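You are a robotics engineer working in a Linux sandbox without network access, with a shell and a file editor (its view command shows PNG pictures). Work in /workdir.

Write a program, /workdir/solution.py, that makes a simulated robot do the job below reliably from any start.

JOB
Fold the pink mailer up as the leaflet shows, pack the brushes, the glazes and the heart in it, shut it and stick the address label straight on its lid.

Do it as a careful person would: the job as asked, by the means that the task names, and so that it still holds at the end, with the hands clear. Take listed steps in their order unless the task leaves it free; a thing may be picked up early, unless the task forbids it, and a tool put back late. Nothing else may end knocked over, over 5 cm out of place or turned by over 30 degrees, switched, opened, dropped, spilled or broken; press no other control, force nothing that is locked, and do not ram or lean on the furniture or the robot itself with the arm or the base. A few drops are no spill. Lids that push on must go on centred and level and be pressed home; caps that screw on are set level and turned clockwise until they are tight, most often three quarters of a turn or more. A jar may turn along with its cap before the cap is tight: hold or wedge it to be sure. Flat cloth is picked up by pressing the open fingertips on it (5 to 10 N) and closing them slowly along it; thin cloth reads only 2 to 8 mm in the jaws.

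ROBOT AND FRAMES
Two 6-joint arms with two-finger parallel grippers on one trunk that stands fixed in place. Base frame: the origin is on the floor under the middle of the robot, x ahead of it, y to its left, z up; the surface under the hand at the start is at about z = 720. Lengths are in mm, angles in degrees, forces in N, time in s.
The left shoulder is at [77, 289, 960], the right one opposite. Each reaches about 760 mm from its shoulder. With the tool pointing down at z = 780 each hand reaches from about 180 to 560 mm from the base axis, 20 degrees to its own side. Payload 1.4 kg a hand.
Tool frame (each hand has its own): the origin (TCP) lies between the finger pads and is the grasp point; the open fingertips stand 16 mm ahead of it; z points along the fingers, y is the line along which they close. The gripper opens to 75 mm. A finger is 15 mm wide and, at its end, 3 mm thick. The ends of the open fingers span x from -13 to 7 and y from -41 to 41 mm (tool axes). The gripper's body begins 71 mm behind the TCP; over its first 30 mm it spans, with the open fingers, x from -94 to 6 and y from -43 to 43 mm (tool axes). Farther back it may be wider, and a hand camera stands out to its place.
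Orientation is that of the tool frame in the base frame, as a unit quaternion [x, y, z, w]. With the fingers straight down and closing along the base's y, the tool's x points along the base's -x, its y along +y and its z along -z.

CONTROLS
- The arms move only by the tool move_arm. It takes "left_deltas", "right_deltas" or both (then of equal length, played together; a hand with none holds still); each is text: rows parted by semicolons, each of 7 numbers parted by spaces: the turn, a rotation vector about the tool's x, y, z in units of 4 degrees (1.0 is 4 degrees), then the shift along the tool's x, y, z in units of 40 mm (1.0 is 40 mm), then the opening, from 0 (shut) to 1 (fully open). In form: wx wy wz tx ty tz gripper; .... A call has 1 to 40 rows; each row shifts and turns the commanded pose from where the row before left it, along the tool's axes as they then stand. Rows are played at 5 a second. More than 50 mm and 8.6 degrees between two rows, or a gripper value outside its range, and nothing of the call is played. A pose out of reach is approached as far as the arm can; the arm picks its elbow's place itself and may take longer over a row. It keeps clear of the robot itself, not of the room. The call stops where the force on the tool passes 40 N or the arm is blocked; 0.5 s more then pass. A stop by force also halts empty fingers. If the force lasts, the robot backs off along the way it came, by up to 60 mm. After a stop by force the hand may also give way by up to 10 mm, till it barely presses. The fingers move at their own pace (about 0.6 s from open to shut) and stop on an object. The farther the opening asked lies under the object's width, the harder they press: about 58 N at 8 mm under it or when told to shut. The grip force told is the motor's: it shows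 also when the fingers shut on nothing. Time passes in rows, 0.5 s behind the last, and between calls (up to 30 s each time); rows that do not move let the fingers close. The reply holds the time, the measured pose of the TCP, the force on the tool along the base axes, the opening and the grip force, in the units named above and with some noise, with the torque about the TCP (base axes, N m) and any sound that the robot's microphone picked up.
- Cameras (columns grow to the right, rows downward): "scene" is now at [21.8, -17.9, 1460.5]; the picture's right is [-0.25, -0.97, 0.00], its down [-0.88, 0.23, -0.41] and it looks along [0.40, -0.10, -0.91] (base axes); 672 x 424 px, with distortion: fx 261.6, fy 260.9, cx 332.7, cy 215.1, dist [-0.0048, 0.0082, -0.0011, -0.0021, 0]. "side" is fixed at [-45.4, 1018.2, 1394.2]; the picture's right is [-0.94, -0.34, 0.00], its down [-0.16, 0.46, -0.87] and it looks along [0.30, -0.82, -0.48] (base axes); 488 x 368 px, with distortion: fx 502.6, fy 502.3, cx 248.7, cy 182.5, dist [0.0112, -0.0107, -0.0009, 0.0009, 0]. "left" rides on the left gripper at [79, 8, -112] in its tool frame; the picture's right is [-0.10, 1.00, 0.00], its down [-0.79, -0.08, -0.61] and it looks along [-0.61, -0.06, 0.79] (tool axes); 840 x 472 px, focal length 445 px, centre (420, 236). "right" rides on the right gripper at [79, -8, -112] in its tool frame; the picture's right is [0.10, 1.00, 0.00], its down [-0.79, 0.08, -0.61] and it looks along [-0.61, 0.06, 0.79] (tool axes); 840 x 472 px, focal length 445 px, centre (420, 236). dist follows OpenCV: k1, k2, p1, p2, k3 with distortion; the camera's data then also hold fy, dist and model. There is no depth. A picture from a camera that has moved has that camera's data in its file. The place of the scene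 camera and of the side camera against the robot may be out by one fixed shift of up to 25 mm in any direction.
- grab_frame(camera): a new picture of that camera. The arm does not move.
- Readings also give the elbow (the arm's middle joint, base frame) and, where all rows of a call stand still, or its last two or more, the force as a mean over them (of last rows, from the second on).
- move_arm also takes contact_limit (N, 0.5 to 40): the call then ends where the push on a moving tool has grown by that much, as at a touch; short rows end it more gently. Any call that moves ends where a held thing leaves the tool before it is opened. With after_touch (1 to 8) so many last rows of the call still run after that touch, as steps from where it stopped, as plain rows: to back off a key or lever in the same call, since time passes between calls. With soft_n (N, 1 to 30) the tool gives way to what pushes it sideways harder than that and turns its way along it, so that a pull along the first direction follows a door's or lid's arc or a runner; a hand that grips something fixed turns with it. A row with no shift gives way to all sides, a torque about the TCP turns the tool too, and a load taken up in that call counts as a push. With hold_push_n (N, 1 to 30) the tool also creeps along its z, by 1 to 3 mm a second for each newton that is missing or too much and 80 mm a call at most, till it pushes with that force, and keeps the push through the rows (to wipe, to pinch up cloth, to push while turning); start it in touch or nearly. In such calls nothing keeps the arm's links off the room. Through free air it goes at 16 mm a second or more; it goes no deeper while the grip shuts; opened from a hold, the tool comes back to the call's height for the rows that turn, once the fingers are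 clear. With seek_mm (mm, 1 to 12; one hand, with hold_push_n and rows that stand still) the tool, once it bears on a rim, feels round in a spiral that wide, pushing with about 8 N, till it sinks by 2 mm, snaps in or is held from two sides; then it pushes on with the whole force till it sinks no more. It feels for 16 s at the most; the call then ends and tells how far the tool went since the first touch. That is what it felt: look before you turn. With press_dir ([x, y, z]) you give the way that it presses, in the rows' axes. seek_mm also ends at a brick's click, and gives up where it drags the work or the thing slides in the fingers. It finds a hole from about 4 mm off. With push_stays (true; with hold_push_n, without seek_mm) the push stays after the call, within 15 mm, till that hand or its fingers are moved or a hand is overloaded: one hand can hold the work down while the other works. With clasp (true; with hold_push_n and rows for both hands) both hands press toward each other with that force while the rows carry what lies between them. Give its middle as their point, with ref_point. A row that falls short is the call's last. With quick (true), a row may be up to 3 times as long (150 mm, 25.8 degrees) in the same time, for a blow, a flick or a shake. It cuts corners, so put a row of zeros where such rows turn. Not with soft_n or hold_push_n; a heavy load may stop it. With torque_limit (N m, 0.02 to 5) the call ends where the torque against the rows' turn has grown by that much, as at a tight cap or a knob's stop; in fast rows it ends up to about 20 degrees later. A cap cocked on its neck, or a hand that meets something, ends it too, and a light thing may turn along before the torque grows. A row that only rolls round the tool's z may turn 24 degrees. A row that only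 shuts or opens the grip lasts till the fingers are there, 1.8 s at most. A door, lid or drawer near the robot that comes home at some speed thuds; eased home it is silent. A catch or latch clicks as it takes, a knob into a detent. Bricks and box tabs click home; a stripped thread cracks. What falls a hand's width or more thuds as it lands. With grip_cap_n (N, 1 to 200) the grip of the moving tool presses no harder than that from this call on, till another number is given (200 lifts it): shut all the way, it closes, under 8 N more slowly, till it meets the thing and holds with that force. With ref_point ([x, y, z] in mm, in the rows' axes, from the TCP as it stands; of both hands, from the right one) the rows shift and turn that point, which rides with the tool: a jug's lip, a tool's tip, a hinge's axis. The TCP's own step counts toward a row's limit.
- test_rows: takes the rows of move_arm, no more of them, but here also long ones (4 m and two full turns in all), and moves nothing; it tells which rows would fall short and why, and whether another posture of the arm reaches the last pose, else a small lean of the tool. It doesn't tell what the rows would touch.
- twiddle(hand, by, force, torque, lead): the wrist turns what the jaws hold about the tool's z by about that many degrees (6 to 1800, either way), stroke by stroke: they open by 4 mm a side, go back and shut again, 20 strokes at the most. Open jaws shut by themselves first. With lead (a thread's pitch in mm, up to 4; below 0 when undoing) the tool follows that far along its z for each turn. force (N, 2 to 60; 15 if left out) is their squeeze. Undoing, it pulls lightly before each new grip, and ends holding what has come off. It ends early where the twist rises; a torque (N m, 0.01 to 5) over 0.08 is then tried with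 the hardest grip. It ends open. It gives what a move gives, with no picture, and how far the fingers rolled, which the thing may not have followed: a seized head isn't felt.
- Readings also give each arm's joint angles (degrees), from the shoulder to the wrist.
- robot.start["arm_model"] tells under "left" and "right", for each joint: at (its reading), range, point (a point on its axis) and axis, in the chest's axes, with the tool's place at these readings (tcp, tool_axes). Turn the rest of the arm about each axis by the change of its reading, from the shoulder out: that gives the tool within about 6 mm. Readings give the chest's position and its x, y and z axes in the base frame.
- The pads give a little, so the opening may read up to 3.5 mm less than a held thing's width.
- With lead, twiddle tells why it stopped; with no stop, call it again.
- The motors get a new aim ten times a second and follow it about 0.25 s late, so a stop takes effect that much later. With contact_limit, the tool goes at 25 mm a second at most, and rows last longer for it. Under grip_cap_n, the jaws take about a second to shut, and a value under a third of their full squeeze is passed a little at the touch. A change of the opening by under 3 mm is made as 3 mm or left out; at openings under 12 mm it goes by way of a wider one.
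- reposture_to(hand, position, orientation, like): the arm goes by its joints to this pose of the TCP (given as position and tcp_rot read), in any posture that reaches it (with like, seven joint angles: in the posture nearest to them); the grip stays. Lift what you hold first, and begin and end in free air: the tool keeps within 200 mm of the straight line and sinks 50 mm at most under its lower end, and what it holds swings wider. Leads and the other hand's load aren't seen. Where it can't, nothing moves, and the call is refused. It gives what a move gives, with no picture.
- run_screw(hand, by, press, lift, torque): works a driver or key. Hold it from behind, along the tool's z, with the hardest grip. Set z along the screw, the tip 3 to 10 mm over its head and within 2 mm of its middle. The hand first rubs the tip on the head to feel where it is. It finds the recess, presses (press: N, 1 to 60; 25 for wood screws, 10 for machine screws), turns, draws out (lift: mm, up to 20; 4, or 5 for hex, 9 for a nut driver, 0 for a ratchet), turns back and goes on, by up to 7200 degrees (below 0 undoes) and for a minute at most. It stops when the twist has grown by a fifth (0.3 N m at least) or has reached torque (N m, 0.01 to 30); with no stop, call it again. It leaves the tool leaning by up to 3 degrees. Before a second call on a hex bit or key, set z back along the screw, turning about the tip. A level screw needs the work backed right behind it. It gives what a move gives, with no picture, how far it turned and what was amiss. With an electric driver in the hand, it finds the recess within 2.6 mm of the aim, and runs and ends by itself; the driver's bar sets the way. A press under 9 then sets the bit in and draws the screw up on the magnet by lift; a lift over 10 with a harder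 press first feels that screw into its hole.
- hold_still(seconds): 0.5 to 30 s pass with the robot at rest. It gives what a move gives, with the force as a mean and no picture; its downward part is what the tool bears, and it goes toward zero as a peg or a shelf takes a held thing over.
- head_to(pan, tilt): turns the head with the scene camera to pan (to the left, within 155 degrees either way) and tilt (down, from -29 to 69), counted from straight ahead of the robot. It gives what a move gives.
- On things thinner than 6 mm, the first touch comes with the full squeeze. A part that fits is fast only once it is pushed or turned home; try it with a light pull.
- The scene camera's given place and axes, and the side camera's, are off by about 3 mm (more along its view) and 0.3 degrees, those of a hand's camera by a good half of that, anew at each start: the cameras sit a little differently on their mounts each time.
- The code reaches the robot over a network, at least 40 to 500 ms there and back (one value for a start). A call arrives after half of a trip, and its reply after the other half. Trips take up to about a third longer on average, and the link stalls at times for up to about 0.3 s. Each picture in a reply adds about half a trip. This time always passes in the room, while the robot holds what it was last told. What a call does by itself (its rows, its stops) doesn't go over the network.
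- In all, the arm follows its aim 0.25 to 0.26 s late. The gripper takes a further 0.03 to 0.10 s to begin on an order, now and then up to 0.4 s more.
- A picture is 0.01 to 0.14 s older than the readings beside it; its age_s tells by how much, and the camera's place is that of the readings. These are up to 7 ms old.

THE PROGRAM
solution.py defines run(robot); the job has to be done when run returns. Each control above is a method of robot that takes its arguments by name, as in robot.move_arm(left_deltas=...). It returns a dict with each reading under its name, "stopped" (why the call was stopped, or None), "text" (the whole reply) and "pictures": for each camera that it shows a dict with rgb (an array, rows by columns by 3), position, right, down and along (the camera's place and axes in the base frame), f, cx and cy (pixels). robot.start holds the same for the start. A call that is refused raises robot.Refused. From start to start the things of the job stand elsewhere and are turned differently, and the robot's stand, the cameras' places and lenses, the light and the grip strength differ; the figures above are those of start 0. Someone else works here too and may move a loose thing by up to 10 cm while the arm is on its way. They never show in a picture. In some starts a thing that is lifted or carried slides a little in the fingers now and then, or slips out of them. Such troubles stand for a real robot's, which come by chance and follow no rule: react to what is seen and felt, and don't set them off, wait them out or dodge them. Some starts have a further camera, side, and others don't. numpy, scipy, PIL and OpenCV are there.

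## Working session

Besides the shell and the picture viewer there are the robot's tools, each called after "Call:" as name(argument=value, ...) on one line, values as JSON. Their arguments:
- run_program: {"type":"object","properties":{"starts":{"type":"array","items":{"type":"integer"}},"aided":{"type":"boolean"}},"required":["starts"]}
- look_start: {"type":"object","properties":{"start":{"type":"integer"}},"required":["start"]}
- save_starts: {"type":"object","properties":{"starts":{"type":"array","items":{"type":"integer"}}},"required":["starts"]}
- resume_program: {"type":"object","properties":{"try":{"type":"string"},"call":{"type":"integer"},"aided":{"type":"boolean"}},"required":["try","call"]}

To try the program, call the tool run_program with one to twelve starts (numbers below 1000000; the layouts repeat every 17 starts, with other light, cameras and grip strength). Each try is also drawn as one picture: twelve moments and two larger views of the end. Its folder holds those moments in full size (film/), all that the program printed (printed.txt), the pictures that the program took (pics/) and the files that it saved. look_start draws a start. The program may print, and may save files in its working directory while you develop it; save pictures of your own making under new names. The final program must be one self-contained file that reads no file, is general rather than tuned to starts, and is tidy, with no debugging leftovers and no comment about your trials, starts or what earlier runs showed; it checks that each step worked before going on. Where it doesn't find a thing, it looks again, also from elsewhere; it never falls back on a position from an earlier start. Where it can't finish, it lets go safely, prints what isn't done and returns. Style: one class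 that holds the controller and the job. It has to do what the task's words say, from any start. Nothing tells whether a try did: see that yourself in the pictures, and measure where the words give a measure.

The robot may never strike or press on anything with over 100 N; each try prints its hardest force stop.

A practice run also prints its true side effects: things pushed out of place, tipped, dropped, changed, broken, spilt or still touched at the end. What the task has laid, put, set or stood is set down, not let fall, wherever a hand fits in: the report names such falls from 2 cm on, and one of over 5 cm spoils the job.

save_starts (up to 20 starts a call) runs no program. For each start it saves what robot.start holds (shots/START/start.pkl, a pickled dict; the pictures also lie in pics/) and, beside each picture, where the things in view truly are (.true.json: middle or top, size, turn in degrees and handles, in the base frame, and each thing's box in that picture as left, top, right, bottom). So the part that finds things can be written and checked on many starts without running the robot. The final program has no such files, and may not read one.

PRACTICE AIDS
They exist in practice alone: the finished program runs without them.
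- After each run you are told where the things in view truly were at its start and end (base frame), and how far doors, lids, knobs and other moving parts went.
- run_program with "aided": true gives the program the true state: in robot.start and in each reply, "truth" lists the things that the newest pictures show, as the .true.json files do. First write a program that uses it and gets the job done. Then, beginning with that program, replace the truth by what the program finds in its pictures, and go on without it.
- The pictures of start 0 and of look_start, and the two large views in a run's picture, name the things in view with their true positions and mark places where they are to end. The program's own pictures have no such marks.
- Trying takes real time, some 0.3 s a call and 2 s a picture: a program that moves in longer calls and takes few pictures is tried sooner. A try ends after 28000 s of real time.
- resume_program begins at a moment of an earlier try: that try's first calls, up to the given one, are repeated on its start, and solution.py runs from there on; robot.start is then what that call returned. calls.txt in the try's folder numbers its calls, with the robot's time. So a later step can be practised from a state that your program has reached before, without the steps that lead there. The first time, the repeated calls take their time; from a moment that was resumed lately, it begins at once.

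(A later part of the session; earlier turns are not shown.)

```bash
cd /workdir; cat dev/c1_arm.py dev/c3_move.py
```

```text
class Packer:
    """The controller of the two arms, and the job."""

    def __init__(self, robot):
        self.robot = robot
        self.random = np.random.default_rng(0)
        self.things, self.places = {}, {}   # the solids to keep clear of, and the poses of things' tops
        self.edge = 0.0                     # x of the table's near edge
        self.carrier = None                 # the hand that has the mailer in its jaws
        self.apart = APART
        self.unfinished = set()             # the creases whose bending was broken off
        self.clicks = 0                     # how many clicks have been heard
        self.label_laid = False             # whether the label has been brought down on the lid
        self.label_off = None               # by how many mm and degrees it was then seen off its place
        self.planned = np.eye(4)            # the mailer's pose for which the present step was planned
        self.room, self.least = 9.0, 0.1    # the least room in the plans made so far, and the least that will do
        self.arms = {hand: self.read_model(robot.start, hand) for hand in HANDS}
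        self.take(robot.start)
        self.x = np.zeros(STATES)
        spread = np.zeros(STATES)
        spread[ERRORS['scene']] = SCENE_SPREAD
        for hand in HANDS:
            spread[ERRORS[hand]] = ARM_SPREAD
        self.P = np.diag(np.maximum(spread, 0.01) ** 2)
        for hand, arm in self.arms.items():
            arm.grip = min(1.0, arm.opening / 75)
            self.resync(hand)

    # ------------------------------------------------------------ kinematics

    @staticmethod
    def read_model(start, hand):
        """The arm's measures, from its joints as they stand when all of them read zero."""
        model, used = start['arm_model'][hand], [0, 1, 3, 4, 5, 6]
        T, p = pose(start['chest position']), []
        for i in used:
            p.append(apply(T, model['point'][i]))
            T = T @ about(np.array(model['point'][i]), turn(unit(model['axis'][i]) * -model['at'][i]))
        tcp, fore = apply(T, model['tcp']), p[3] - p[2]
        return SimpleNamespace(
            limits=np.array(model['range'])[used], base=np.r_[p[0][:2], p[1][2]],
            links=np.array([p[1][0] - p[0][0], p[2][2] - p[1][2], np.linalg.norm(fore), p[5][2] - p[3][2]]),
            bend=np.arctan2(-fore[0], fore[2]), wrist=np.array([p[5][0] - tcp[0], 0, -abs(tcp[1] - p[4][1])]),
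            q=None, way=np.zeros(6), cargo=np.zeros((0, 4)), retreat=[])

    def take(self, reply):
        """Keeps the readings of a reply."""
        self.reply = reply
        for hand, arm in self.arms.items():
            q = np.array(reply[hand + '_joint angles'])[[0, 1, 3, 4, 5, 6]]
            if arm.q is not None:
                arm.way = np.where(np.abs(q - arm.q) > 0.25, np.sign(q - arm.q), arm.way)
            arm.q = q
            arm.read = pose(reply[hand + '_position'], Rotation.from_quat(reply[hand + '_tcp_rot']).as_matrix())
            arm.opening, arm.squeeze = reply[hand + '_opening'], reply[hand + '_finger_force']
            arm.force = np.array(reply[hand + '_contact_force'])

    def chain(self, hand, q):
        """The tool's pose and the joints' places and axes, for one or many sets of joint angles."""
        arm, s = self.arms[hand], SIDE[hand]
        a = np.moveaxis(np.radians(q), -1, 0)[..., None]
        up, sin, cos = np.array([0, 0, 1.0]), np.sin(a), np.cos(a)
        out, side = cos[0] * [1, 0, 0] + sin[0] * [0, s, 0], cos[0] * [0, s, 0] - sin[0] * [1, 0, 0]
        points = [arm.base + 0 * out, arm.base + arm.links[0] * out]
        for length, pitch in zip(arm.links[1:], (a[1], a[1] + a[2] - arm.bend, a[1] + a[2] + a[3])):
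            link, across = np.sin(pitch) * out + np.cos(pitch) * up, np.cos(pitch) * out - np.sin(pitch) * up
            points.append(points[-1] + length * link)
        z = sin[4] * link + cos[4] * side
        x = cos[5] * across - sin[5] * (cos[4] * link - sin[4] * side)
        T = np.zeros(z.shape[:-1] + (4, 4))
        T[..., :3, :3] = np.stack([x, np.cross(z, x), z], -1)
        T[..., :3, 3], T[..., 3, 3] = points[-1] - T[..., :3, :3] @ arm.wrist, 1
        return T, np.stack(points + points[-1:], -2), s * np.stack([up + 0 * z, side, side, side, across, z], -2)

    def solve(self, hand, T):
        """Joint angles for one or many poses, and how many degrees are left to the nearest limit."""
        arm, mirror = self.arms[hand], np.array([1, SIDE[hand], 1])
        w = (T[..., :3, 3] + T[..., :3, :3] @ arm.wrist - arm.base) * mirror
        q1 = np.arctan2(w[..., 1], w[..., 0])
        (xo, xs, xu), (zo, zs, zu) = [
            (v[..., 0] * np.cos(q1) + v[..., 1] * np.sin(q1), v[..., 1] * np.cos(q1) - v[..., 0] * np.sin(q1), v[..., 2])
            for v in (T[..., :3, 0] * mirror, T[..., :3, 2] * mirror)]
        q5, pitch = np.arccos(np.clip(zs, -1, 1)), np.arctan2(zo, zu) % (2 * np.pi)
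        sin, cos = np.sin(pitch), np.cos(pitch)
        q6 = np.arctan2(xs * np.sin(q5) - (xo * sin + xu * cos) * zs, xo * cos - xu * sin)
        offset, upper, fore, last = arm.links
        r, h = np.hypot(w[..., 0], w[..., 1]) - offset - last * sin, w[..., 2] - last * cos
        span = (r * r + h * h - upper ** 2 - fore ** 2) / (2 * upper * fore)
        elbow = np.arccos(np.clip(span, -1, 1))
        q2 = np.arctan2(r, h) - np.arctan2(fore * np.sin(elbow), upper + fore * np.cos(elbow))
        q = np.degrees(np.stack([q1, q2, elbow + arm.bend, pitch - q2 - elbow - arm.bend, q5, q6], -1))
        margin = np.minimum(q - arm.limits[:, 0], arm.limits[:, 1] - q).min(-1)
        return q, np.minimum(margin, (0.97 - span) * 100)

    def load(self, hand, q):
        """Roughly the torques of the arm's own weight about its joints, in N m."""
        T, p, axes = self.chain(hand, q)
        torque = np.zeros(6)
        for centre, mass, last in (((p[1] + p[2]) / 2, 1.4, 2), ((p[2] + p[3]) / 2, 1.0, 3),
                                   (p[4] - 40 * SIDE[hand] * axes[4], 0.8, 4), (apply(T, [-44, 0, -100]), 0.7, 6)):
            moment = np.cross(centre - p[:last], [0, 0, -0.00981 * mass])
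            torque[:last] += (moment * axes[:last]).sum(1)
        return torque - [0, 10, 5, 0.5, 0, 0]

    def flaws(self, hand, errors, load, way=0.0):
        """How the arm's base truly stands, and what the joints truly have beyond their readings."""
        sag = load * [0, 0.035 + errors[17], 0, 0.7 + errors[18], 0.4 + errors[19], 0]
        play = way * np.array([0.11, 0.03, 0, 0.01, 0.05, 0.04])
        tilt = turn([errors[9] - 0.35 * SIDE[hand], errors[10] - 1.0, 0])
        return pose(errors[6:9]) @ about(self.arms[hand].base - [0, 0, 41], tilt), errors[:6] + sag - play

    def offset(self, hand, q, errors=None, way=0.0, load=None):
        """The motion that leads from where the tool is read to where it truly is."""
        base, more = self.flaws(hand, self.x[ERRORS[hand]] if errors is None else errors,
                                self.load(hand, q) if load is None else load, way)
        true, read = self.chain(hand, np.array([q + more, q]))[0]
        return base @ true @ inverse(read)

    def tool(self, hand):
        """The best estimate of where the tool truly is."""
        arm = self.arms[hand]
        return self.offset(hand, arm.q, way=arm.way) @ arm.read

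    def joints_for(self, hand, goal):
        """Joint readings at which the tool truly is at the goal, and the margin to the limits."""
        errors = self.x[ERRORS[hand]]
        q, margin = self.solve(hand, inverse(self.flaws(hand, errors, np.zeros(6))[0]) @ goal)
        q = q - self.flaws(hand, errors, self.load(hand, q - errors[:6]))[1]
        return q, self.solve(hand, self.chain(hand, q)[0])[1] if margin > -3 else margin

    # ------------------------------------------------------------ motion

    def resync(self, hand):
        """Takes the place where the arm stands as its aim."""
        arm = self.arms[hand]
        arm.command, arm.goal, arm.aim = arm.read, self.tool(hand), arm.q.copy()
        arm.trim, arm.drag, arm.push, arm.bearing = np.zeros(6), np.zeros(6), np.zeros(3), np.array([1.5, 0, TIP])

    def realign(self, hand):
        """In free air a hand stands where it is told to: if it does not, a stop has shifted the commanded pose."""
        arm = self.arms[hand]
        if np.linalg.norm(apply(self.chain(hand, arm.aim)[0], [0, 0, TIP]) - apply(arm.read, [0, 0, TIP])) > 9:
            self.note('realign', hand, self.miss(hand))
            arm.command, arm.aim, arm.trim = self.chain(hand, arm.q + arm.drag * FRICTION)[0], arm.q, np.zeros(6)
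            self.drive({hand: [self.joints_for(hand, arm.goal)[0]]}, pushes={hand: np.zeros(3)}, firm=False)

    def command_for(self, hand, q, push):
        """The pose to command so that the joints come to q and the fingertips push with a force."""
        arm = self.arms[hand]
        arm.drag = np.clip(arm.drag + (q - arm.aim) * 4, -1, 1)
        arm.aim, arm.push = q, push
        T, points, axes = self.chain(hand, q)
        torque = (np.cross(apply(T, arm.bearing) - points, push) * axes).sum(1) / 1000
        return self.chain(hand, q + arm.trim + arm.drag * FRICTION + np.degrees(torque / STIFFNESS))[0]

    def drive(self, aims, grips=None, pushes=None, ramp=False, **options):
        """Leads the arms through lists of joint angles; all begin and end together."""
        count = max(max(len(qs), int(np.linalg.norm((pushes or {}).get(hand, 0) - self.arms[hand].push) / 3.5) * (hand in (pushes or {})))
                    for hand, qs in aims.items())
        commands, openings = {}, {}
        for hand, qs in aims.items():
            arm = self.arms[hand]
            qs = np.array([arm.aim, *qs])
            qs = np.array([np.interp(np.linspace(0, 1, count + 1), np.linspace(0, 1, len(qs)), q) for q in qs.T]).T
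            push = np.linspace(arm.push, (pushes or {}).get(hand, arm.push), count + 1)
            commands[hand] = [self.command_for(hand, q, force) for q, force in zip(qs[1:], push[1:])]
            grip = (grips or {}).get(hand, arm.grip)
            openings[hand], arm.grip = np.linspace(arm.grip if ramp else grip, grip, count + 1)[1:], grip
        rows = {hand: [] for hand in aims}
        for k in range(count):
            parts = max(len(between(self.arms[hand].command, commands[hand][k], 45, 8)) for hand in aims)
            for hand in aims:
                arm = self.arms[hand]
                for part in range(parts, 0, -1):
                    command = blend(arm.command, commands[hand][k], 1 / part)
                    D, arm.command = inverse(arm.command) @ command, command
                    row = (*rotvec(D[:3, :3]) / 4, *D[:3, 3] / 40, openings[hand][k])
                    rows[hand].append(' '.join(f'{v:.5f}' for v in row))
        return all(self.send({hand: r[k:k + 40] for hand, r in rows.items()}, **options)
                   for k in range(0, len(next(iter(rows.values()))), 40))

    def send(self, rows, firm=True, **options):
        self.take(self.robot.move_arm(**{hand + '_deltas': '; '.join(r) for hand, r in rows.items()}, **options))
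        text = self.reply['text']
        self.clicks += text.count('click')
        short = np.array(re.findall(r'short by ([\d.]+) mm and ([\d.]+) deg', text), float).reshape(-1, 2)
        if not (self.reply['stopped'] or (short > (8, 6)).any() or 'would meet' in text):
            return True
        self.apart = min(self.apart + 12 * ('the other arm' in text), 66)
        for hand in rows:
            self.resync(hand)
        if firm and 'left the tool' not in text:
            raise Failed('an arm was stopped: ' + str(self.reply['stopped'] or 'out of reach'))
        return False

    def play(self, paths, grips=None, pushes=None, step=15.0, swing=4.0, **options):
        """Leads hands straight from pose to pose."""
        aims = {}
        for hand, path in paths.items():
            goals = [self.arms[hand].goal]
            for T in path:
                goals += between(goals[-1], T, step, swing)
            aims[hand], margins = zip(*[self.joints_for(hand, T) for T in goals[1:]])
            if min(margins) < -6:
                raise Failed(f'the {hand} arm cannot reach {goals[-1][:3, 3].round()}')
            aims[hand] = np.clip(aims[hand], *(self.arms[hand].limits + [1.5, -1.5]).T)
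        for hand, path in paths.items():
            self.arms[hand].goal = path[-1]
        return self.drive(aims, grips, pushes, **options)

    def move(self, hand, *path, opening=None, push=None, **options):
        """Moves one hand. Where card that springs out of the jaws cuts the move short, it is taken up again."""
        arm = self.arms[hand]
        path, push = path or [arm.goal], np.array(arm.push if push is None else push, float)
        for _ in range(4):
            if self.play({hand: path}, None if opening is None else {hand: opening / 75}, {hand: push}, **options):
                return True
            if 'left the tool' not in self.reply['text']:
                break
            path = path[-1:]
        return False

    def miss(self, hand):
        """How far the fingertips are from their goal, in the mailer's axes."""
        return self.box()[:3, :3].T @ (apply(self.tool(hand), [0, 0, TIP]) - apply(self.arms[hand].goal, [0, 0, TIP]))

    def settle(self, *hands, within=1.0, tries=3):
        """Takes out what friction, sag and light loads leave between the hands and their goals."""
        for _ in range(tries):
            aims = {}
            for hand in hands:
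                arm = self.arms[hand]
                if np.linalg.norm(self.miss(hand)) > within:
                    arm.aim = self.joints_for(hand, arm.goal)[0]
                    short = arm.aim - arm.q
                    turned = (np.abs(short) > 0.12) & (short * arm.drag < 0)
                    arm.trim = np.clip(arm.trim + np.where(turned, 0, short), -2.5, 2.5)
                    arm.drag = np.where(turned, np.sign(short), arm.drag)
                    aims[hand] = [arm.aim]
            if not aims:
                return
            self.drive(aims)
```

```bash
cd /workdir; cat dev/c4_plan.py
```

```text
    # ------------------------------------------------------------ planning

    def balls(self, hand, q, opening):
        """Centres and radii of balls that cover a hand and its forearm, and their z in the tool's frame."""
        T, p, axes = self.chain(hand, q)
        shape = np.vstack([hand_shape(opening), self.arms[hand].cargo])
        centres = shape[:, :3] @ np.swapaxes(T[..., :3, :3], -1, -2) + T[..., None, :3, 3]
        motor = p[..., 4, :] - 40 * SIDE[hand] * axes[..., 4, :]
        arm = [p[..., 4, :], motor, *np.linspace(p[..., 3, :], p[..., 2, :], 6)]
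        return (np.concatenate([centres, np.stack(arm, -2)], -2), np.r_[shape[:, 3], 36, 34, 42, 38, 38, 40, 44, 50],
                np.r_[shape[:, 2], np.full(len(arm), -200)])

    def true_joints(self, hand, T):
        """The joint angles that an arm without errors would need for true poses, and the margin left."""
        errors = self.x[ERRORS[hand]]
        base, more = self.flaws(hand, errors, np.array([0, -5, -1, -0.5, 0, 0]))
        q, margin = self.solve(hand, inverse(base) @ T)
        limits = self.arms[hand].limits + more[:, None]
        return q, np.minimum(margin + 3, np.minimum(q - limits[:, 0], limits[:, 1] - q).min(-1))

    def occupied(self, hand, poses, opening):
        """Balls (x, y, z, radius) that cover a hand at true poses."""
        centres, radii, _ = self.balls(hand, self.true_joints(hand, np.array(poses))[0], opening)
        centres = apply(self.flaws(hand, self.x[ERRORS[hand]], np.zeros(6))[0], centres)
        return np.concatenate([np.c_[c, radii] for c in centres])

    def clearance(self, hand, q, opening, folds=None, touch=False, ignore=(), avoid=None):
        """How freely a hand stands at these joint angles: 0 is in touch, 1 and more is ample room.

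        With `touch` the fingertips may touch the mailer ('card') or the table too ('all').
        `avoid` holds the balls of the other arm.
        """
        centres, radii, z = self.balls(hand, q, opening)
        centres = apply(self.flaws(hand, self.x[ERRORS[hand]], np.zeros(6))[0], centres)
        wanted = np.clip(2 + 0.11 * (TIP - z), 2 if touch else 5, 14)
        gap = centres[..., 2] - TABLE
        box = (folds or {}).get('box', self.box())
        for name, T in panel_poses({**self.angles(), **(folds or {})}).items():
            if name not in ignore:
                HULLS[name].T = box @ T
                gap = np.minimum(gap, distance(HULLS[name], centres))
        if touch:
            gap[..., z > 5] = 99 if touch == 'all' else centres[..., z > 5, 2] - TABLE
        gap = np.minimum(gap, distance(PLATE, centres) - np.where((z < -40) & (z > -120), 15, 6))
        for name, solid in self.things.items():
            if name not in ignore and distance(solid, centres[:, 0]).min() < 550 - 250 * (name in GOODS):
                gap = np.minimum(gap, distance(solid, centres))
        if avoid is None:
            other = OTHER[hand]
            avoid = self.occupied(other, [self.arms[other].goal], self.arms[other].grip * 75)
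        near = np.flatnonzero(((avoid[:, :3] + avoid[:, 3:] + 95 > centres.min((0, 1)))
                               & (avoid[:, :3] - avoid[:, 3:] - 95 < centres.max((0, 1)))).all(1))
        for part in np.array_split(near, 1 + len(near) // 100) if len(near) else ():
            gaps = cdist(centres.reshape(-1, 3), avoid[part, :3]) - avoid[part, 3]
            gap = np.minimum(gap, gaps.min(1).reshape(gap.shape) - self.apart)
        return ((gap - radii) / wanted).min(-1)

    def choose(self, hand, plan, ranges, stages, merit=None, avoid=None, jumps=None):
        """The values for which a plan's poses are in reach and have the most room.

        `plan` turns values into one pose for each stage. A range is (lowest, preferred, highest).
        A stage holds the arguments of `clearance`. `merit` rates values on the same scale as room.
        """
        low, liked, high = np.array(ranges, float).T
        span = np.maximum(high - low, 1e-6)
        values = low + span * self.random.random((100 * len(low), len(low)))
        values[0] = liked
        kept = []
        for spread in np.geomspace(0.2, 0.015, 2 * len(low)):
            q, margin = self.true_joints(hand, np.array([plan(*v) for v in values]))
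            jump = np.abs(np.diff(q, axis=1))[:, jumps or slice(None)].max((1, 2), initial=0)
            room = np.minimum(margin.min(1) / 8, (100 - jump) / 8)
            if merit:
                room = np.minimum(room, [merit(*v) for v in values])
            worth = np.argsort(-room)[:150]
            room[np.setdiff1d(np.arange(len(room)), worth)] = -99
            for k, stage in enumerate(stages):
                room[worth] = np.minimum(room[worth], self.clearance(hand, q[worth, k], avoid=avoid, **stage))
            score = np.minimum(room, 1 + 0.03 * np.minimum(room, 3)) - 0.8 * (((values - liked) / span) ** 2).sum(1)
            kept = sorted(kept + list(zip(score, room, values.tolist())), reverse=True)[:5]
            values = np.array([v for _, _, v in kept]).repeat(12, 0)
            values = np.clip(values + spread * span * self.random.normal(size=values.shape), low, high)
        self.chosen(hand, plan, stages, avoid, *kept[0][1:])
        if kept[0][1] < self.least:
            raise Failed(f'there is no room for the {hand} hand')
        self.room = min(self.room, kept[0][1])
        return kept[0][2]

    def route(self, hand, T, opening):
        """Joint angles along a clear way to a pose. Where it begins or ends close to something, it soon gains room."""
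        arm = self.arms[hand]

        def steps(poses):
            qs, margins = self.true_joints(hand, np.array(poses))
            way = [qs[:1]]
            for a, b in zip(qs, qs[1:]):
                way.append(np.linspace(a, b, 2 + int(np.abs((b - a) * [1, 1, 1, 0.6, 0.5, 0.3]).max() / 1.5))[1:])
            return np.concatenate(way), margins[1:-1].min(initial=99)

        def room(qs):
            rooms, early = self.clearance(hand, qs, opening), min(len(qs) - 1, 6)
            rooms[:early] = np.minimum(rooms[:early], self.clearance(hand, qs[:early], arm.grip * 75))
            return rooms

        def routes():
            yield []
            for lift in (40, 90, 160):
                up = pose([0, 0, lift])
                yield from ([up @ T], [up @ arm.goal], [up @ arm.goal, up @ T])
            back = pose([0, 0, -50])
            for via in ([], [self.rest_pose(hand)]):
                yield from (via + [T @ back], [arm.goal @ back] + via, [arm.goal @ back] + via + [T @ back])
            for _ in range(120):
                a, b = (nudge(np.r_[self.random.normal(0, 45, 3), self.random.normal(0, 8, 3)]) for _ in 'ab')
                up = pose([0, 0, self.random.uniform(0, 120)])
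                yield [up @ arm.goal @ a, up @ T @ b]

        first, last = room(self.true_joints(hand, np.array([arm.goal, T]))[0]) - 0.1
        best = (-99, -99, None)
        for via in routes():
            qs, margin = steps([arm.goal, *via, T])
            if margin > 4:
                rooms, gain = room(qs), 0.07 * np.arange(len(qs))
                wanted = np.minimum(np.minimum(first + gain, last + gain[::-1]), 0.9)
                best = max(best, ((rooms - wanted).min(), rooms.min(), qs), key=lambda found: found[0])
                if best[0] >= 0:
                    break
        if best[1] < min(0.1, first, last):
            raise Failed(f'there is no clear way for the {hand} hand')
        return best[2]

    def go(self, hand, T, opening=None):
        """Takes a hand to a true pose by a way that is clear; wider of the other arm, if the robot refuses to pass it."""
        arm, base = self.arms[hand], self.flaws(hand, self.x[ERRORS[hand]], np.zeros(6))[0]
        opening = arm.grip * 75 if opening is None else opening
        self.realign(hand)
        for _ in range(4):
            goals = base @ self.chain(hand, self.route(hand, T, opening)[2:-1:2])[0]
            arm.goal, arm.trim = T, arm.trim * 0.5
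            if self.drive({hand: [self.joints_for(hand, G)[0] for G in (*goals, T)]}, {hand: opening / 75}, firm=False):
                return self.realign(hand)
            if 'the other arm' not in self.reply['text']:
                break
        raise Failed(f'the {hand} arm was stopped on its way')

    @staticmethod
    def rest_pose(hand):
        return pose([290, -SIDE[hand] * 470, 985], DOWN)

    def rest(self, *hands):
        for hand in hands:
            if np.abs(difference(self.arms[hand].goal, self.rest_pose(hand))).max() > 20:
                self.go(hand, self.rest_pose(hand))

    def look(self, hand, point, way, far=(120, 160, 280), slack=25):
        """A picture of a point by a hand's camera, taken about along a direction."""
        heading, lean = np.degrees(np.arctan2(way[1], way[0])), np.degrees(np.arctan2(np.hypot(*way[:2]), -way[2]))

        def plan(heading, lean, roll, far):
            return [pose(point, rz(heading) @ tilted(lean, 0, 0) @ rz(roll)) @ pose([0, 0, -far], ry(25)) @ pose([-79, 0, 112])]

        ranges = [heading + np.array([-slack, 0, slack]), lean + np.array([-slack, 0, slack]), (-180, 0, 180), far]
        self.go(hand, plan(*self.choose(hand, plan, ranges, [dict(opening=75)]))[0], 75)
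        return self.shot(hand)

    def look_down(self, hand, point, far=(190, 240, 320)):
        """A picture of a point from above, and a little from the side of the hand's shoulder."""
        way = unit((point - self.arms[hand].base) * [1, 1, 0])
        return self.look(hand, point, 0.3 * way - [0, 0, 1], far, 30)

    def refit(self, cam, creases):
        """Fits the estimate to a picture, after checking the angles of these creases. Returns whether it fits."""
        self.loosen(3, 1.5)
        x, P = self.x.copy(), self.P.copy()
        found = self.track(cam) or (cam.name == 'scene' and self.search_mailer(cam, 45) and self.track(cam))
        for _ in range(3):
            if not sum(self.gauge(cam, name) for name in creases):
                break
            gauged = {name: self.angles()[name] for name in creases}
            self.x[BOX.stop:], self.P = x[BOX.stop:], P.copy()
            self.x[BOX] = self.x[BOX] if cam.name == 'scene' else x[BOX]
            self.loosen(5, 2)
            self.expect(gauged, 6)
            found = self.track(cam)
        return found

    def watch(self, *creases):
        """Finds the mailer anew from the head, and checks the angles of these creases."""
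        for pan in (0, 15, -15):
            if pan:
                self.take(self.robot.head_to(pan=pan, tilt=62))
            cam = self.shot('scene')
            if self.refit(cam, creases):
                self.say('watched')
                return cam
        raise Failed('the mailer is not to be seen')

    def survey(self):
        """Finds the blank, measures the errors of both arms against it, and finds the other things."""
        self.play({hand: [self.rest_pose(hand)] for hand in HANDS}, step=40, swing=7)
        self.take(self.robot.head_to(pan=0, tilt=62))
        self.x[BOX] = 400, 0, -90
        self.search_mailer(self.shot('scene'), 180)
        self.loosen(25, 2)
        self.watch()
        for hand in HANDS:
            for swing, lean, roll, back in ((0, 15, 0, 170), (-25, 35, 50, 180), (25, 35, -50, 180), (0, 5, 0, 130)):
                centre = apply(self.box(), [0, 30, 0])
                heading = np.degrees(np.arctan2(*(centre - self.arms[hand].base)[1::-1]))

                def plan(lean, back):
                    return [pose(centre, rz(heading + swing) @ tilted(lean, 0, 0) @ rz(roll)) @ pose([0, 0, -back])]

                with suppress(Failed):
                    values = self.choose(hand, plan, [(0, lean, 65), (120, back, 300)], [dict(opening=75)])
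                    self.go(hand, plan(*values)[0], 75)
                    if self.track(self.shot(hand)):
                        continue
                self.withdraw(hand)
                self.watch()
            self.rest(hand)
        for pan in (0, 20, -20):
            self.take(self.robot.head_to(pan=pan, tilt=62))
            if self.find_things(self.watch()):
                return
        raise Failed('the goods, the label or the leaflet are not to be seen')

    # ------------------------------------------------------------ giving each step a place
    # A step is a generator: it plans, yields, and then acts. So it can be planned for any place of the mailer.

    def rehearse(self, step, place, least):
        """Plans a step as if the mailer stood at a place. Returns the room in it, or -9 if that is under `least`."""
        here, goals = self.x[BOX].copy(), {hand: arm.goal for hand, arm in self.arms.items()}
        motion, self.x[BOX], self.room, self.least = self.box(place) @ inverse(self.box()), place, 9.0, least
        try:
            if self.carrier:
                arm = self.arms[self.carrier]
                arm.goal = motion @ arm.goal
                if np.abs(place - here).max() > 0:
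                    self.choose(self.carrier, lambda _: [arm.goal], [(0, 0, 0)], [dict(opening=CARD, ignore=PANELS)])
            next(step)
            return self.room
        except Failed:
            return -9.0
        finally:
            self.x[BOX], self.least = here, 0.1
            for hand, arm in self.arms.items():
                arm.goal = goals[hand]

    def free_ways(self, hands, wish):
        """Ways along which the mailer can be slid, each with a hand; the most promising ones come first."""
        liked, scales, spots = WISHES[wish]
        here, poses = self.x[BOX].copy(), panel_poses(self.angles())
        rim = np.concatenate([apply(poses[name], RIMS[name][0][::3]) for name in PANELS])
        solids = [solid for name, solid in self.things.items() if name != 'label']

        def gap(place):
            T = self.box(place)
            return min(apply(T, [(-98, -59, 0), (98, -59, 0)])[:, 0].min() - self.edge + 8,
                       *[distance(solid, apply(T, rim)).min() for solid in solids])

        found = []
        for place in self.random.uniform((320, -260, -140), (500, 120, -45), (5000, 3)):
            for hand in hands:
                cost = (((place - liked) / scales) ** 2).sum() + (((place - here) / (300, 300, 90)) ** 2).sum()
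                points = apply(self.box(place), [(SIDE[hand] * X, Y, 70) for X, Y, _, _ in spots])
                short = np.maximum([spot[2] for spot in spots] - points[:, 0], 0)
                shoulders = [self.arms[hand if spot[0] > 0 else OTHER[hand]].base for spot in spots]
                far = np.linalg.norm((points - shoulders)[:, :2], axis=1) - [spot[3] for spot in spots]
                tight = 70 - np.min([distance(solid, points) for solid in solids], 0)
                cost += (short ** 2 + np.maximum(far, 0) ** 2 + np.maximum(tight, 0) ** 2).sum() / 15 ** 2
                if wish == 'front':
                    cost += max(self.edge + 12 - apply(self.box(place), [SIDE[hand] * 55, -130, 0])[0], 0) ** 2 / 9
                found.append((cost, hand, place))
        given, narrowest = [], min(gap(here) - 1, 4)
        for _, hand, place in sorted(found, key=lambda entry: entry[0]):
            if all(hand != h or np.abs((place - p) / (22, 40, 8)).max() > 1 for h, p in given) and gap(place) > 9:
                for detour in (0, 40, 80):
                    way = np.linspace(here, place, 4) - np.outer((0, 1, 1, 0), (detour, 0, 0))
                    if all(gap(passed) > narrowest for passed in (*way[1:3], *(way[1:] + way[:-1]) / 2)):
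                        given.append((hand, place))
                        yield hand, way
                        break

    def perform(self, make_step, hands, wish, enough=0.65):
        """Does a step with one of these hands, after sliding the mailer to a better place if it is cramped."""
        here, best = self.x[BOX].copy(), SimpleNamespace(room=0.1, step=None)
        elsewhere = self.free_ways(hands, wish) if self.handles() else ()
        for k, (hand, way) in enumerate(chain([(hand, [here]) for hand in hands], islice(elsewhere, 12))):
            step, least = make_step(hand), best.room + 0.1 * (best.step is not None)
            room, drag = self.rehearse(step, way[-1], least), None
            if room > 0 and len(way) > 1:
                drag = next((d for d in (self.drag(way, *handle) for handle in self.handles())
                             if self.rehearse(d, here, 0.4) > 0), None)
            self.note('rehearsed', wish, hand, way[-1], '%.2f' % room, drag is not None)
            if room > 0 and (drag or len(way) == 1):
                best = SimpleNamespace(room=room, step=step, hand=hand, place=way[-1], drag=drag)
            if best.room >= enough - 0.04 * max(k - 4, 0):
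                break
        if best.step is None:
            raise Failed('there is no place on the table that leaves room for the hands')
        if best.drag:
            self.planned = self.box()
            next(best.drag, None)
            if np.abs((self.x[BOX] - best.place) / (12, 12, 5)).max() > 1:
                raise Failed('the mailer did not follow')
        self.planned = self.box(best.place)
        next(best.step, None)
        self.apart = APART

    def shifted(self, path):
        """Planned poses, carried over to where the mailer is now."""
        return [self.box() @ inverse(self.planned) @ T for T in path]

    def approach(self, hand, path, opening):
        """Goes to the first pose of a planned path, and corrects the path by what the hand's camera sees there."""
        self.go(hand, self.shifted(path)[0], opening)
        self.loosen(1, 0.4)
        shift = slice(ERRORS[hand].start + 6, ERRORS[hand].start + 8)
        self.P[shift, shift] += 0.5 * np.eye(2)
        if not self.track(self.shot(hand)):
            raise Failed('the mailer is not where it was')
        return self.shifted(path)
```

```bash
cd /workdir; sed -n 1,300p dev/c5_fold.py
```

```text
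    # ------------------------------------------------------------ folding

    def crease(self, name, folds=None):
        """The true frame of a crease, as it is fixed in the parent panel."""
        return self.box() @ panel_poses({**self.angles(), **(folds or {})})[PANELS[name][0]] @ crease_frame(name)

    @staticmethod
    def straddle(grip, inset, roll, opening):
        """The pose with one fingertip on the card, `inset` inside a crease, and the other one out over the panel."""
        R = ry(grip.lean) @ DOWN @ rz(180 * (grip.flip > 0))
        lowest = min(apply(pose(R=R), [(7, 0, TIP), (-4, 0, TIP)]), key=lambda p: p[2])
        foot = [grip.along, -inset, CARD / 2 + 2.5 * np.sin(np.radians(roll))]
        return grip.frame @ pose(foot, rx(roll)) @ pose(np.array([0, opening / 2, 0]) - lowest, R)

    def pry_grip(self, hand, name):
        """Where along a crease, and how tilted, a hand can pry a panel up."""
        corners = apply(inverse(crease_frame(name)), [(*p, 0) for p in PANELS[name][3]])
        width = corners[:, 1].max()
        edge = corners[corners[:, 1] > width - 0.5, 0]
        ends = (edge.min() + 12, edge.max() - 12)
        if name == 'front':
            ends = (25, ends[1]) if hand == 'left' else (ends[0], -25)
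        frame = self.crease(name)

        def grip(along, lean, flip, roll):
            return SimpleNamespace(hand=hand, name=name, frame=frame, width=width, along=along, lean=lean, flip=flip, roll=roll)

        def plan(*values):
            g = grip(*values)
            poses = [self.straddle(g, 5, roll, 75) for roll in (0, g.roll / 2, g.roll)]
            return [pose([0, 0, 65]) @ poses[0], *poses]

        def merit(along, *_):
            return (apply(frame, [along, width + 8, 0])[0] - self.edge) / 8

        own = [name] + [child for child in CREASES if PANELS[child][0] == name]
        ranges = [(ends[0], np.mean(ends), ends[1]), (-40, 0, 40), (-1, 0, 1), (38 if name == 'front' else 32, 44, 44)]
        return grip(*self.choose(hand, plan, ranges, [dict(opening=75, touch='all', ignore=own)] * 4, merit))

    def finger(self, grip, which):
        """Where the pinning (1) or the working (-1) fingertip is, in the frame of the crease."""
        y = which * (1 if grip.flip > 0 else -1) * self.arms[grip.hand].opening / 2
        return apply(inverse(grip.frame) @ self.tool(grip.hand), [1.5, y, TIP])

    def rock(self, grip, inset, rolls, gap, load=1.0, lift=0.0, **options):
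        """Rolls the hand about the pinning fingertip. `load` is how far toward that finger the push bears."""
        self.arms[grip.hand].bearing = np.array([1.5, (1 if grip.flip > 0 else -1) * gap / 2 * load, TIP])
        path = [pose([0, 0, lift]) @ self.straddle(grip, inset, roll, gap) for roll in np.linspace(*rolls, 5)[1:]]
        self.move(grip.hand, *path, **options)

    def land(self, grip, inset, roll, gap):
        """Sets the pinning fingertip down lightly."""
        T = self.straddle(grip, inset, roll, gap)
        self.move(grip.hand, pose([0, 0, 5]) @ T, opening=gap, step=8, grip_cap_n=200)
        self.settle(grip.hand, tries=2)
        self.move(grip.hand, T, step=3)
        self.rock(grip, inset, (roll, roll), gap, 0, push=[0, 0, -4])

    def tip_up(self, grip, roll):
        """Rolls the hand, so that the working finger takes the edge along by friction. Returns whether it did."""
        arm = self.arms[grip.hand]
        gap, inset = arm.opening, -self.finger(grip, 1)[1]
        for further, pace in ((2, 0.35), (22, 2), (grip.roll, 4)):
            self.rock(grip, inset, (roll, further), gap, swing=pace)
            roll, held = further, arm.opening > 25 and (arm.squeeze > 2 or arm.opening > gap - 3)
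            self.say('rolled', grip.hand)
            if not held:
                break
        else:
            self.take(self.robot.hold_still(seconds=1.5))
        self.rock(grip, inset, (roll, roll), 75, opening=75, push=[0, 0, 0])
        self.rock(grip, inset, (roll, 2), 75, lift=7)
        self.say('back', grip.hand)
        return held

    def pry(self, grip):
        """Lifts a panel that lies flat; the working finger feels its way to the edge first."""
        gap = grip.width + (3 if 'inner' in grip.name else 9)
        inset = gap - grip.width - 5
        self.land(grip, inset, -2.5, gap)
        self.rock(grip, inset + 9, (-2.5, -2.5), gap, 0, push=-2.5 * grip.frame[:3, 1] - [0, 0, 4])
        self.rock(grip, -self.finger(grip, 1)[1], (-2.5, -2.5), gap, 0.4, push=grip.frame[:3, :3] @ [0, -7, -25])
        self.move(grip.hand, opening=0, grip_cap_n=13)
        self.say('shut', grip.hand)
        grip.frame = grip.frame @ pose([0, self.finger(grip, -1)[1] - grip.width, 0])
        return self.tip_up(grip, -2.5)

    def heave(self, grip):
        """Closes the jaws on a slanting panel. Returns True if it slides up; if it sticks, it is tipped up further."""
        arm = self.arms[grip.hand]
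        self.land(grip, 8, 0, 75)
        self.rock(grip, 8, (0, 0), 75, push=[0, 0, -16])
        self.rock(grip, 8, (0, 0), 54, opening=44, ramp=True, step=2, grip_cap_n=10)
        self.move(grip.hand)
        self.say('heave', grip.hand)
        if arm.opening > 50:
            self.rock(grip, -self.finger(grip, 1)[1], (0, 0), arm.opening, opening=0, grip_cap_n=8)
            self.tip_up(grip, 0)
            return False
        self.rock(grip, 8, (0, 4), 10, opening=10, ramp=True, step=2, grip_cap_n=20)
        self.take(self.robot.hold_still(seconds=2))
        self.say('upright', grip.hand)
        self.rock(grip, 8, (4, 2), 75, opening=75, ramp=True, step=4, firm=False)
        self.rock(grip, 8, (2, 2), 75, lift=7, push=[0, 0, 0])
        return True

    def start_fold(self, grip, steep=False):
        """Breaks a crease with one hand, so that the panel stands off the table, a little or steeply."""
        hand, arm, angle = grip.hand, self.arms[grip.hand], self.angles()[grip.name]
        self.approach(hand, [pose([0, 0, 65]) @ self.straddle(grip, 5, 0, 75)], 75)
        grip.frame = self.crease(grip.name)
        if angle < 9:
            angle = 16 if any(self.pry(grip) for _ in range(3)) else 4
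        if steep and angle > 9:
            angle = 48 if any(self.heave(grip) for _ in range(4)) else 25
        arm.bearing = np.array([1.5, 0, TIP])
        self.move(hand, pose([0, 0, 60]) @ arm.goal, step=10, grip_cap_n=200)
        self.loosen(4, 1.5)
        self.expect({grip.name: angle}, 4)
        self.say('pried', hand)
        if angle < 9:
            raise Failed(f'the {grip.name} does not come off the table')

    def lift_inner_wall(self, hand):
        grip = self.pry_grip(hand, hand + ' inner')
        yield
        self.start_fold(grip)
        self.rest(hand)

    def raise_front(self, hand):
        grip = self.pry_grip(hand, 'front')
        yield
        self.start_fold(grip, steep=True)
        self.rest(hand)
        self.watch('front')

    def overfold_front(self, hand):
        """Takes the front wall deep between the jaws and bends it inward as far as it goes."""
        frame = self.crease('front')

        def plan(along, lean, flip):
            T = self.standing(ry(lean) @ DOWN @ rz(180 * (flip > 0)), np.array([along, 0, 9]))
            aside = pose([0, 33, 0]) @ T
            return [frame @ pose([0, 0, 60]) @ aside, frame @ aside, *[frame @ pose(R=rx(a)) @ T for a in (0, 24, 49, 24, -10)]]

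        stages = [dict(opening=75)] + [dict(opening=75, touch='card')]
        stages += [dict(opening=CARD, touch='card', folds={'front': 90 + a}, ignore=['front']) for a in (0, 24, 49, 24, -10)]
        path = plan(*self.choose(hand, plan, [(-65, -30 * SIDE[hand], 65), (-40, 0, 40), (-1, 0, 1)], stages))
        yield
        path = self.approach(hand, path, 75)
        self.move(hand, path[1], step=8)
        self.settle(hand, tries=2)
        self.move(hand, path[2], opening=8, ramp=True, step=3)
        self.move(hand, opening=0)
        self.say('pinched', hand)
        if not 0.6 < self.arms[hand].opening < 6:
            raise Failed('the fingers missed the front wall')
        self.arms[hand].bearing = np.array([1.5, 0, -55])
        self.move(hand, *path[3:5], push=[0, 0, -11], swing=3)
        for _ in range(3):
            self.take(self.robot.hold_still(seconds=30))
        self.say('over', hand)
        self.move(hand, *path[5:], push=[0, 0, 0])
        self.arms[hand].bearing = np.array([1.5, 0, TIP])
        self.move(hand, opening=30, firm=False)
        self.move(hand, pose([0, 0, 70]) @ path[-1], step=10, firm=False)
        self.expect({'front': 77}, 4)
        self.rest(hand)
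        self.watch('front')

    def floor_hold(self, hand, states, avoid, span, force=14, opening=60):
        """Plans how open fingers press the floor down, clear of the panels in these states and of the other hand."""
        def plan(x, y, heading, lean):
            T = self.standing(rz(heading) @ tilted(lean, 0, 0), apply(self.box(), [x, y, CARD]))
            return [pose([0, 0, 30]) @ T] + [T] * len(states)

        s = SIDE[hand]
        ranges = [np.sort(np.multiply(span, s)), (-35, 0, 35), (-150, 50 * s, 150), (-45, 10, 55)]
        stages = [dict(opening=opening, folds=states[0])] + [dict(opening=opening, touch='all', folds=s) for s in states]
        path = plan(*self.choose(hand, plan, ranges, stages, avoid=avoid))
        return SimpleNamespace(hand=hand, path=path[:2], opening=opening, force=force)

    def wall_hold(self, hand, states, avoid):
        """Plans how shut fingertips hold the tray down on top of a side wall, out of the lid's way."""
        s = SIDE[hand]

        def plan(along, lean):
            T = self.box() @ pose([s * 95, along, 65.5], ry(s * lean) @ rz(90) @ DOWN) @ pose([-1.5, s * 1.5, -TIP])
            return [pose([0, 0, 30]) @ T] + [T] * len(states)

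        stages = [dict(opening=0, touch='card')] + [dict(opening=0, touch='card', folds=s, ignore=WALL[hand]) for s in states]
        path = plan(*self.choose(hand, plan, [(-35, -10, 20), (28, 42, 58)], stages, avoid=avoid))
        return SimpleNamespace(hand=hand, path=path[:2], opening=0, force=11)

    def hold(self, holder):
        above, T = self.shifted(holder.path)
        self.go(holder.hand, above, holder.opening)
        if holder.opening == 0:
            self.move(holder.hand, pose([0, 0, 4]) @ T, step=8)
            self.settle(holder.hand)
        self.move(holder.hand, T, step=6)
        self.move(holder.hand, push=[0, 0, -holder.force])
        self.say('holds', holder.hand)

    @staticmethod
    def standing(R, point):
        """The pose in which the lowest corner of the fingertips is on a point."""
        return pose(point - min(apply(pose(R=R), [(7, 0, TIP), (-4, 0, TIP)]), key=lambda p: p[2]), R)

    def let_go(self, hand):
        self.move(hand, push=[0, 0, 0])
        self.move(hand, pose([0, 0, 30]) @ self.arms[hand].goal, step=10)
        self.rest(hand)

    def contact(self, name, state, stretch, depth=16, upper=False):
        """Where a panel can be pushed: under a stretch of its edge, with the fingertips up to `depth` from it."""
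        frame = self.box() @ panel_poses({**self.angles(), **state})[name]
        R = frame[:3, :3] @ crease_frame(name)[:3, :3]
        return SimpleNamespace(name=name, state=state, depth=depth, out=R[:, 1], way=R[:, 2] * (-1 if upper else 1),
                               ends=apply(frame, [(*p, CARD * upper) for p in stretch]))

    @staticmethod
    def touching(contact, share, R):
        """The pose in which the shut fingers, turned by R, touch a panel at a contact."""
        p = (SHUT_TIP - [1.5, 0, TIP]) @ R.T
        out, high = p @ contact.out, p @ contact.way
        edge = [1 - share, share] @ contact.ends
        lag = 14 if contact.way[2] < 0.5 else np.clip(edge[2] - TABLE - 6, 3, 14)
        depth = out[high > lag].min(initial=contact.depth)
        tip = edge - depth * contact.out - high[out <= depth + 1e-6].max(initial=0) * contact.way
        return pose(tip - R @ [1.5, 0, TIP] - np.clip(10 - depth, 0, 5) * contact.out, R)

    @staticmethod
    def steepness(contact, R):
        """The angle at which the side of the shut fingers, turned by R, runs under the edge of a panel."""
        p = (SHUT_TIP - [1.5, 0, TIP]) @ R.T
        return np.degrees(np.arctan2((p @ contact.out)[p @ contact.way > 14].min(initial=99), 14))

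    def push_path(self, hand, contacts, liked, lean):
        """The shut fingers push through these contacts and then give way again.

        `liked` are their first and last tilts. They must `lean` under a low panel, or its edge would lock on them.
        """
        angles = [contact.state[contact.name] for contact in contacts]
        parts = np.interp(angles, (55, angles[-1]), (0, 1))

        def turns(twist, more, *tilts):
            return [tilted(*[1 - part, part] @ np.reshape(tilts, (2, 2)), twist + part * more) for part in parts]

        def plan(share, *values):
            poses = [self.touching(contact, share, R) for contact, R in zip(contacts, turns(*values))]
            near = pose(7 * contacts[0].out - contacts[0].way) @ poses[0]
            off = pose(-30 * contacts[-1].way) @ poses[-1]
            return [near @ pose([0, 0, -35]), near, *poses, off, off @ pose([0, 0, -35])]

        def merit(_, *values):
            return min([1 + (self.steepness(contact, R) - min(angle + lean, 50 + lean)) / 18
                        for contact, R, angle in zip(contacts, turns(*values), angles) if angle < 100], default=1)

        ranges = [(0, 0.5, 1), (-200, 30 * SIDE[hand], 200), (-90, 0, 90)]
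        ranges += [(-65, v, 65) for x, y in liked for v in self.box()[:2, :2] @ [x, y]]
        stages = [dict(opening=0, touch='card', folds=c.state, ignore=[c.name]) for c in (*contacts[:1] * 2, *contacts, *contacts[-1:] * 2)]
        return plan(*self.choose(hand, plan, ranges, stages, merit))

    def fold_back_ear(self, hand):
        """Pries a back ear up, and pushes it far over while the other hand holds the floor down."""
        s, name = SIDE[hand], hand + ' back ear'
        begun, stretch = self.angles()[name], [(s * 150, 76), (s * 150, 94)]
        grip = self.pry_grip(hand, name) if begun < 9 else None
        states = [{name: angle} for angle in (max(begun, 18), *[a for a in (35, 60, 90, 120, 145, 168) if a > begun + 8])]
        path = self.push_path(hand, [self.contact(name, state, stretch) for state in states], [(-35 * s, 0), (0, 0)], 12)
        holder = self.floor_hold(OTHER[hand], states[::2], self.occupied(hand, path, 0), (-20, 50, 70), 20)
        yield
        if grip:
            self.start_fold(grip)
        path = self.approach(hand, path, 0)
        self.hold(holder)
        self.move(hand, path[1], step=6)
        self.settle(hand, tries=1)
        self.say('near', hand)
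        for state, T in zip(states, path[2:-2]):
            contact = self.contact(name, state, stretch)
            slope = np.degrees(np.arcsin(np.clip(-T[:3, 2] @ contact.out, -1, 1)))
            bite = 4.0 * np.clip((70 - slope) / 30, 0, 1) * (state[name] < 70)
            self.move(hand, T, push=contact.way * spring(name, state[name]) / 45 - bite * contact.out, step=8)
            self.say('push %d' % state[name], hand)
        self.move(hand, push=contact.way * 8)
        self.take(self.robot.hold_still(seconds=2))
        self.say('pressed', hand)
        self.move(hand, *path[-2:], push=[0, 0, 0], step=8)
        self.expect({name: 97}, 4)
        self.rest(hand)
        self.let_go(holder.hand)
        self.watch(name)

    def pinch_path(self, hand, name, states, ignore=()):
        """The poses in which the fingers come down over a panel, take it by its faces and lead it through these states."""
        frames = [state.get('box', self.box()) @ panel_poses({**self.angles(), **state})[name] for state in ({}, *states)]
```

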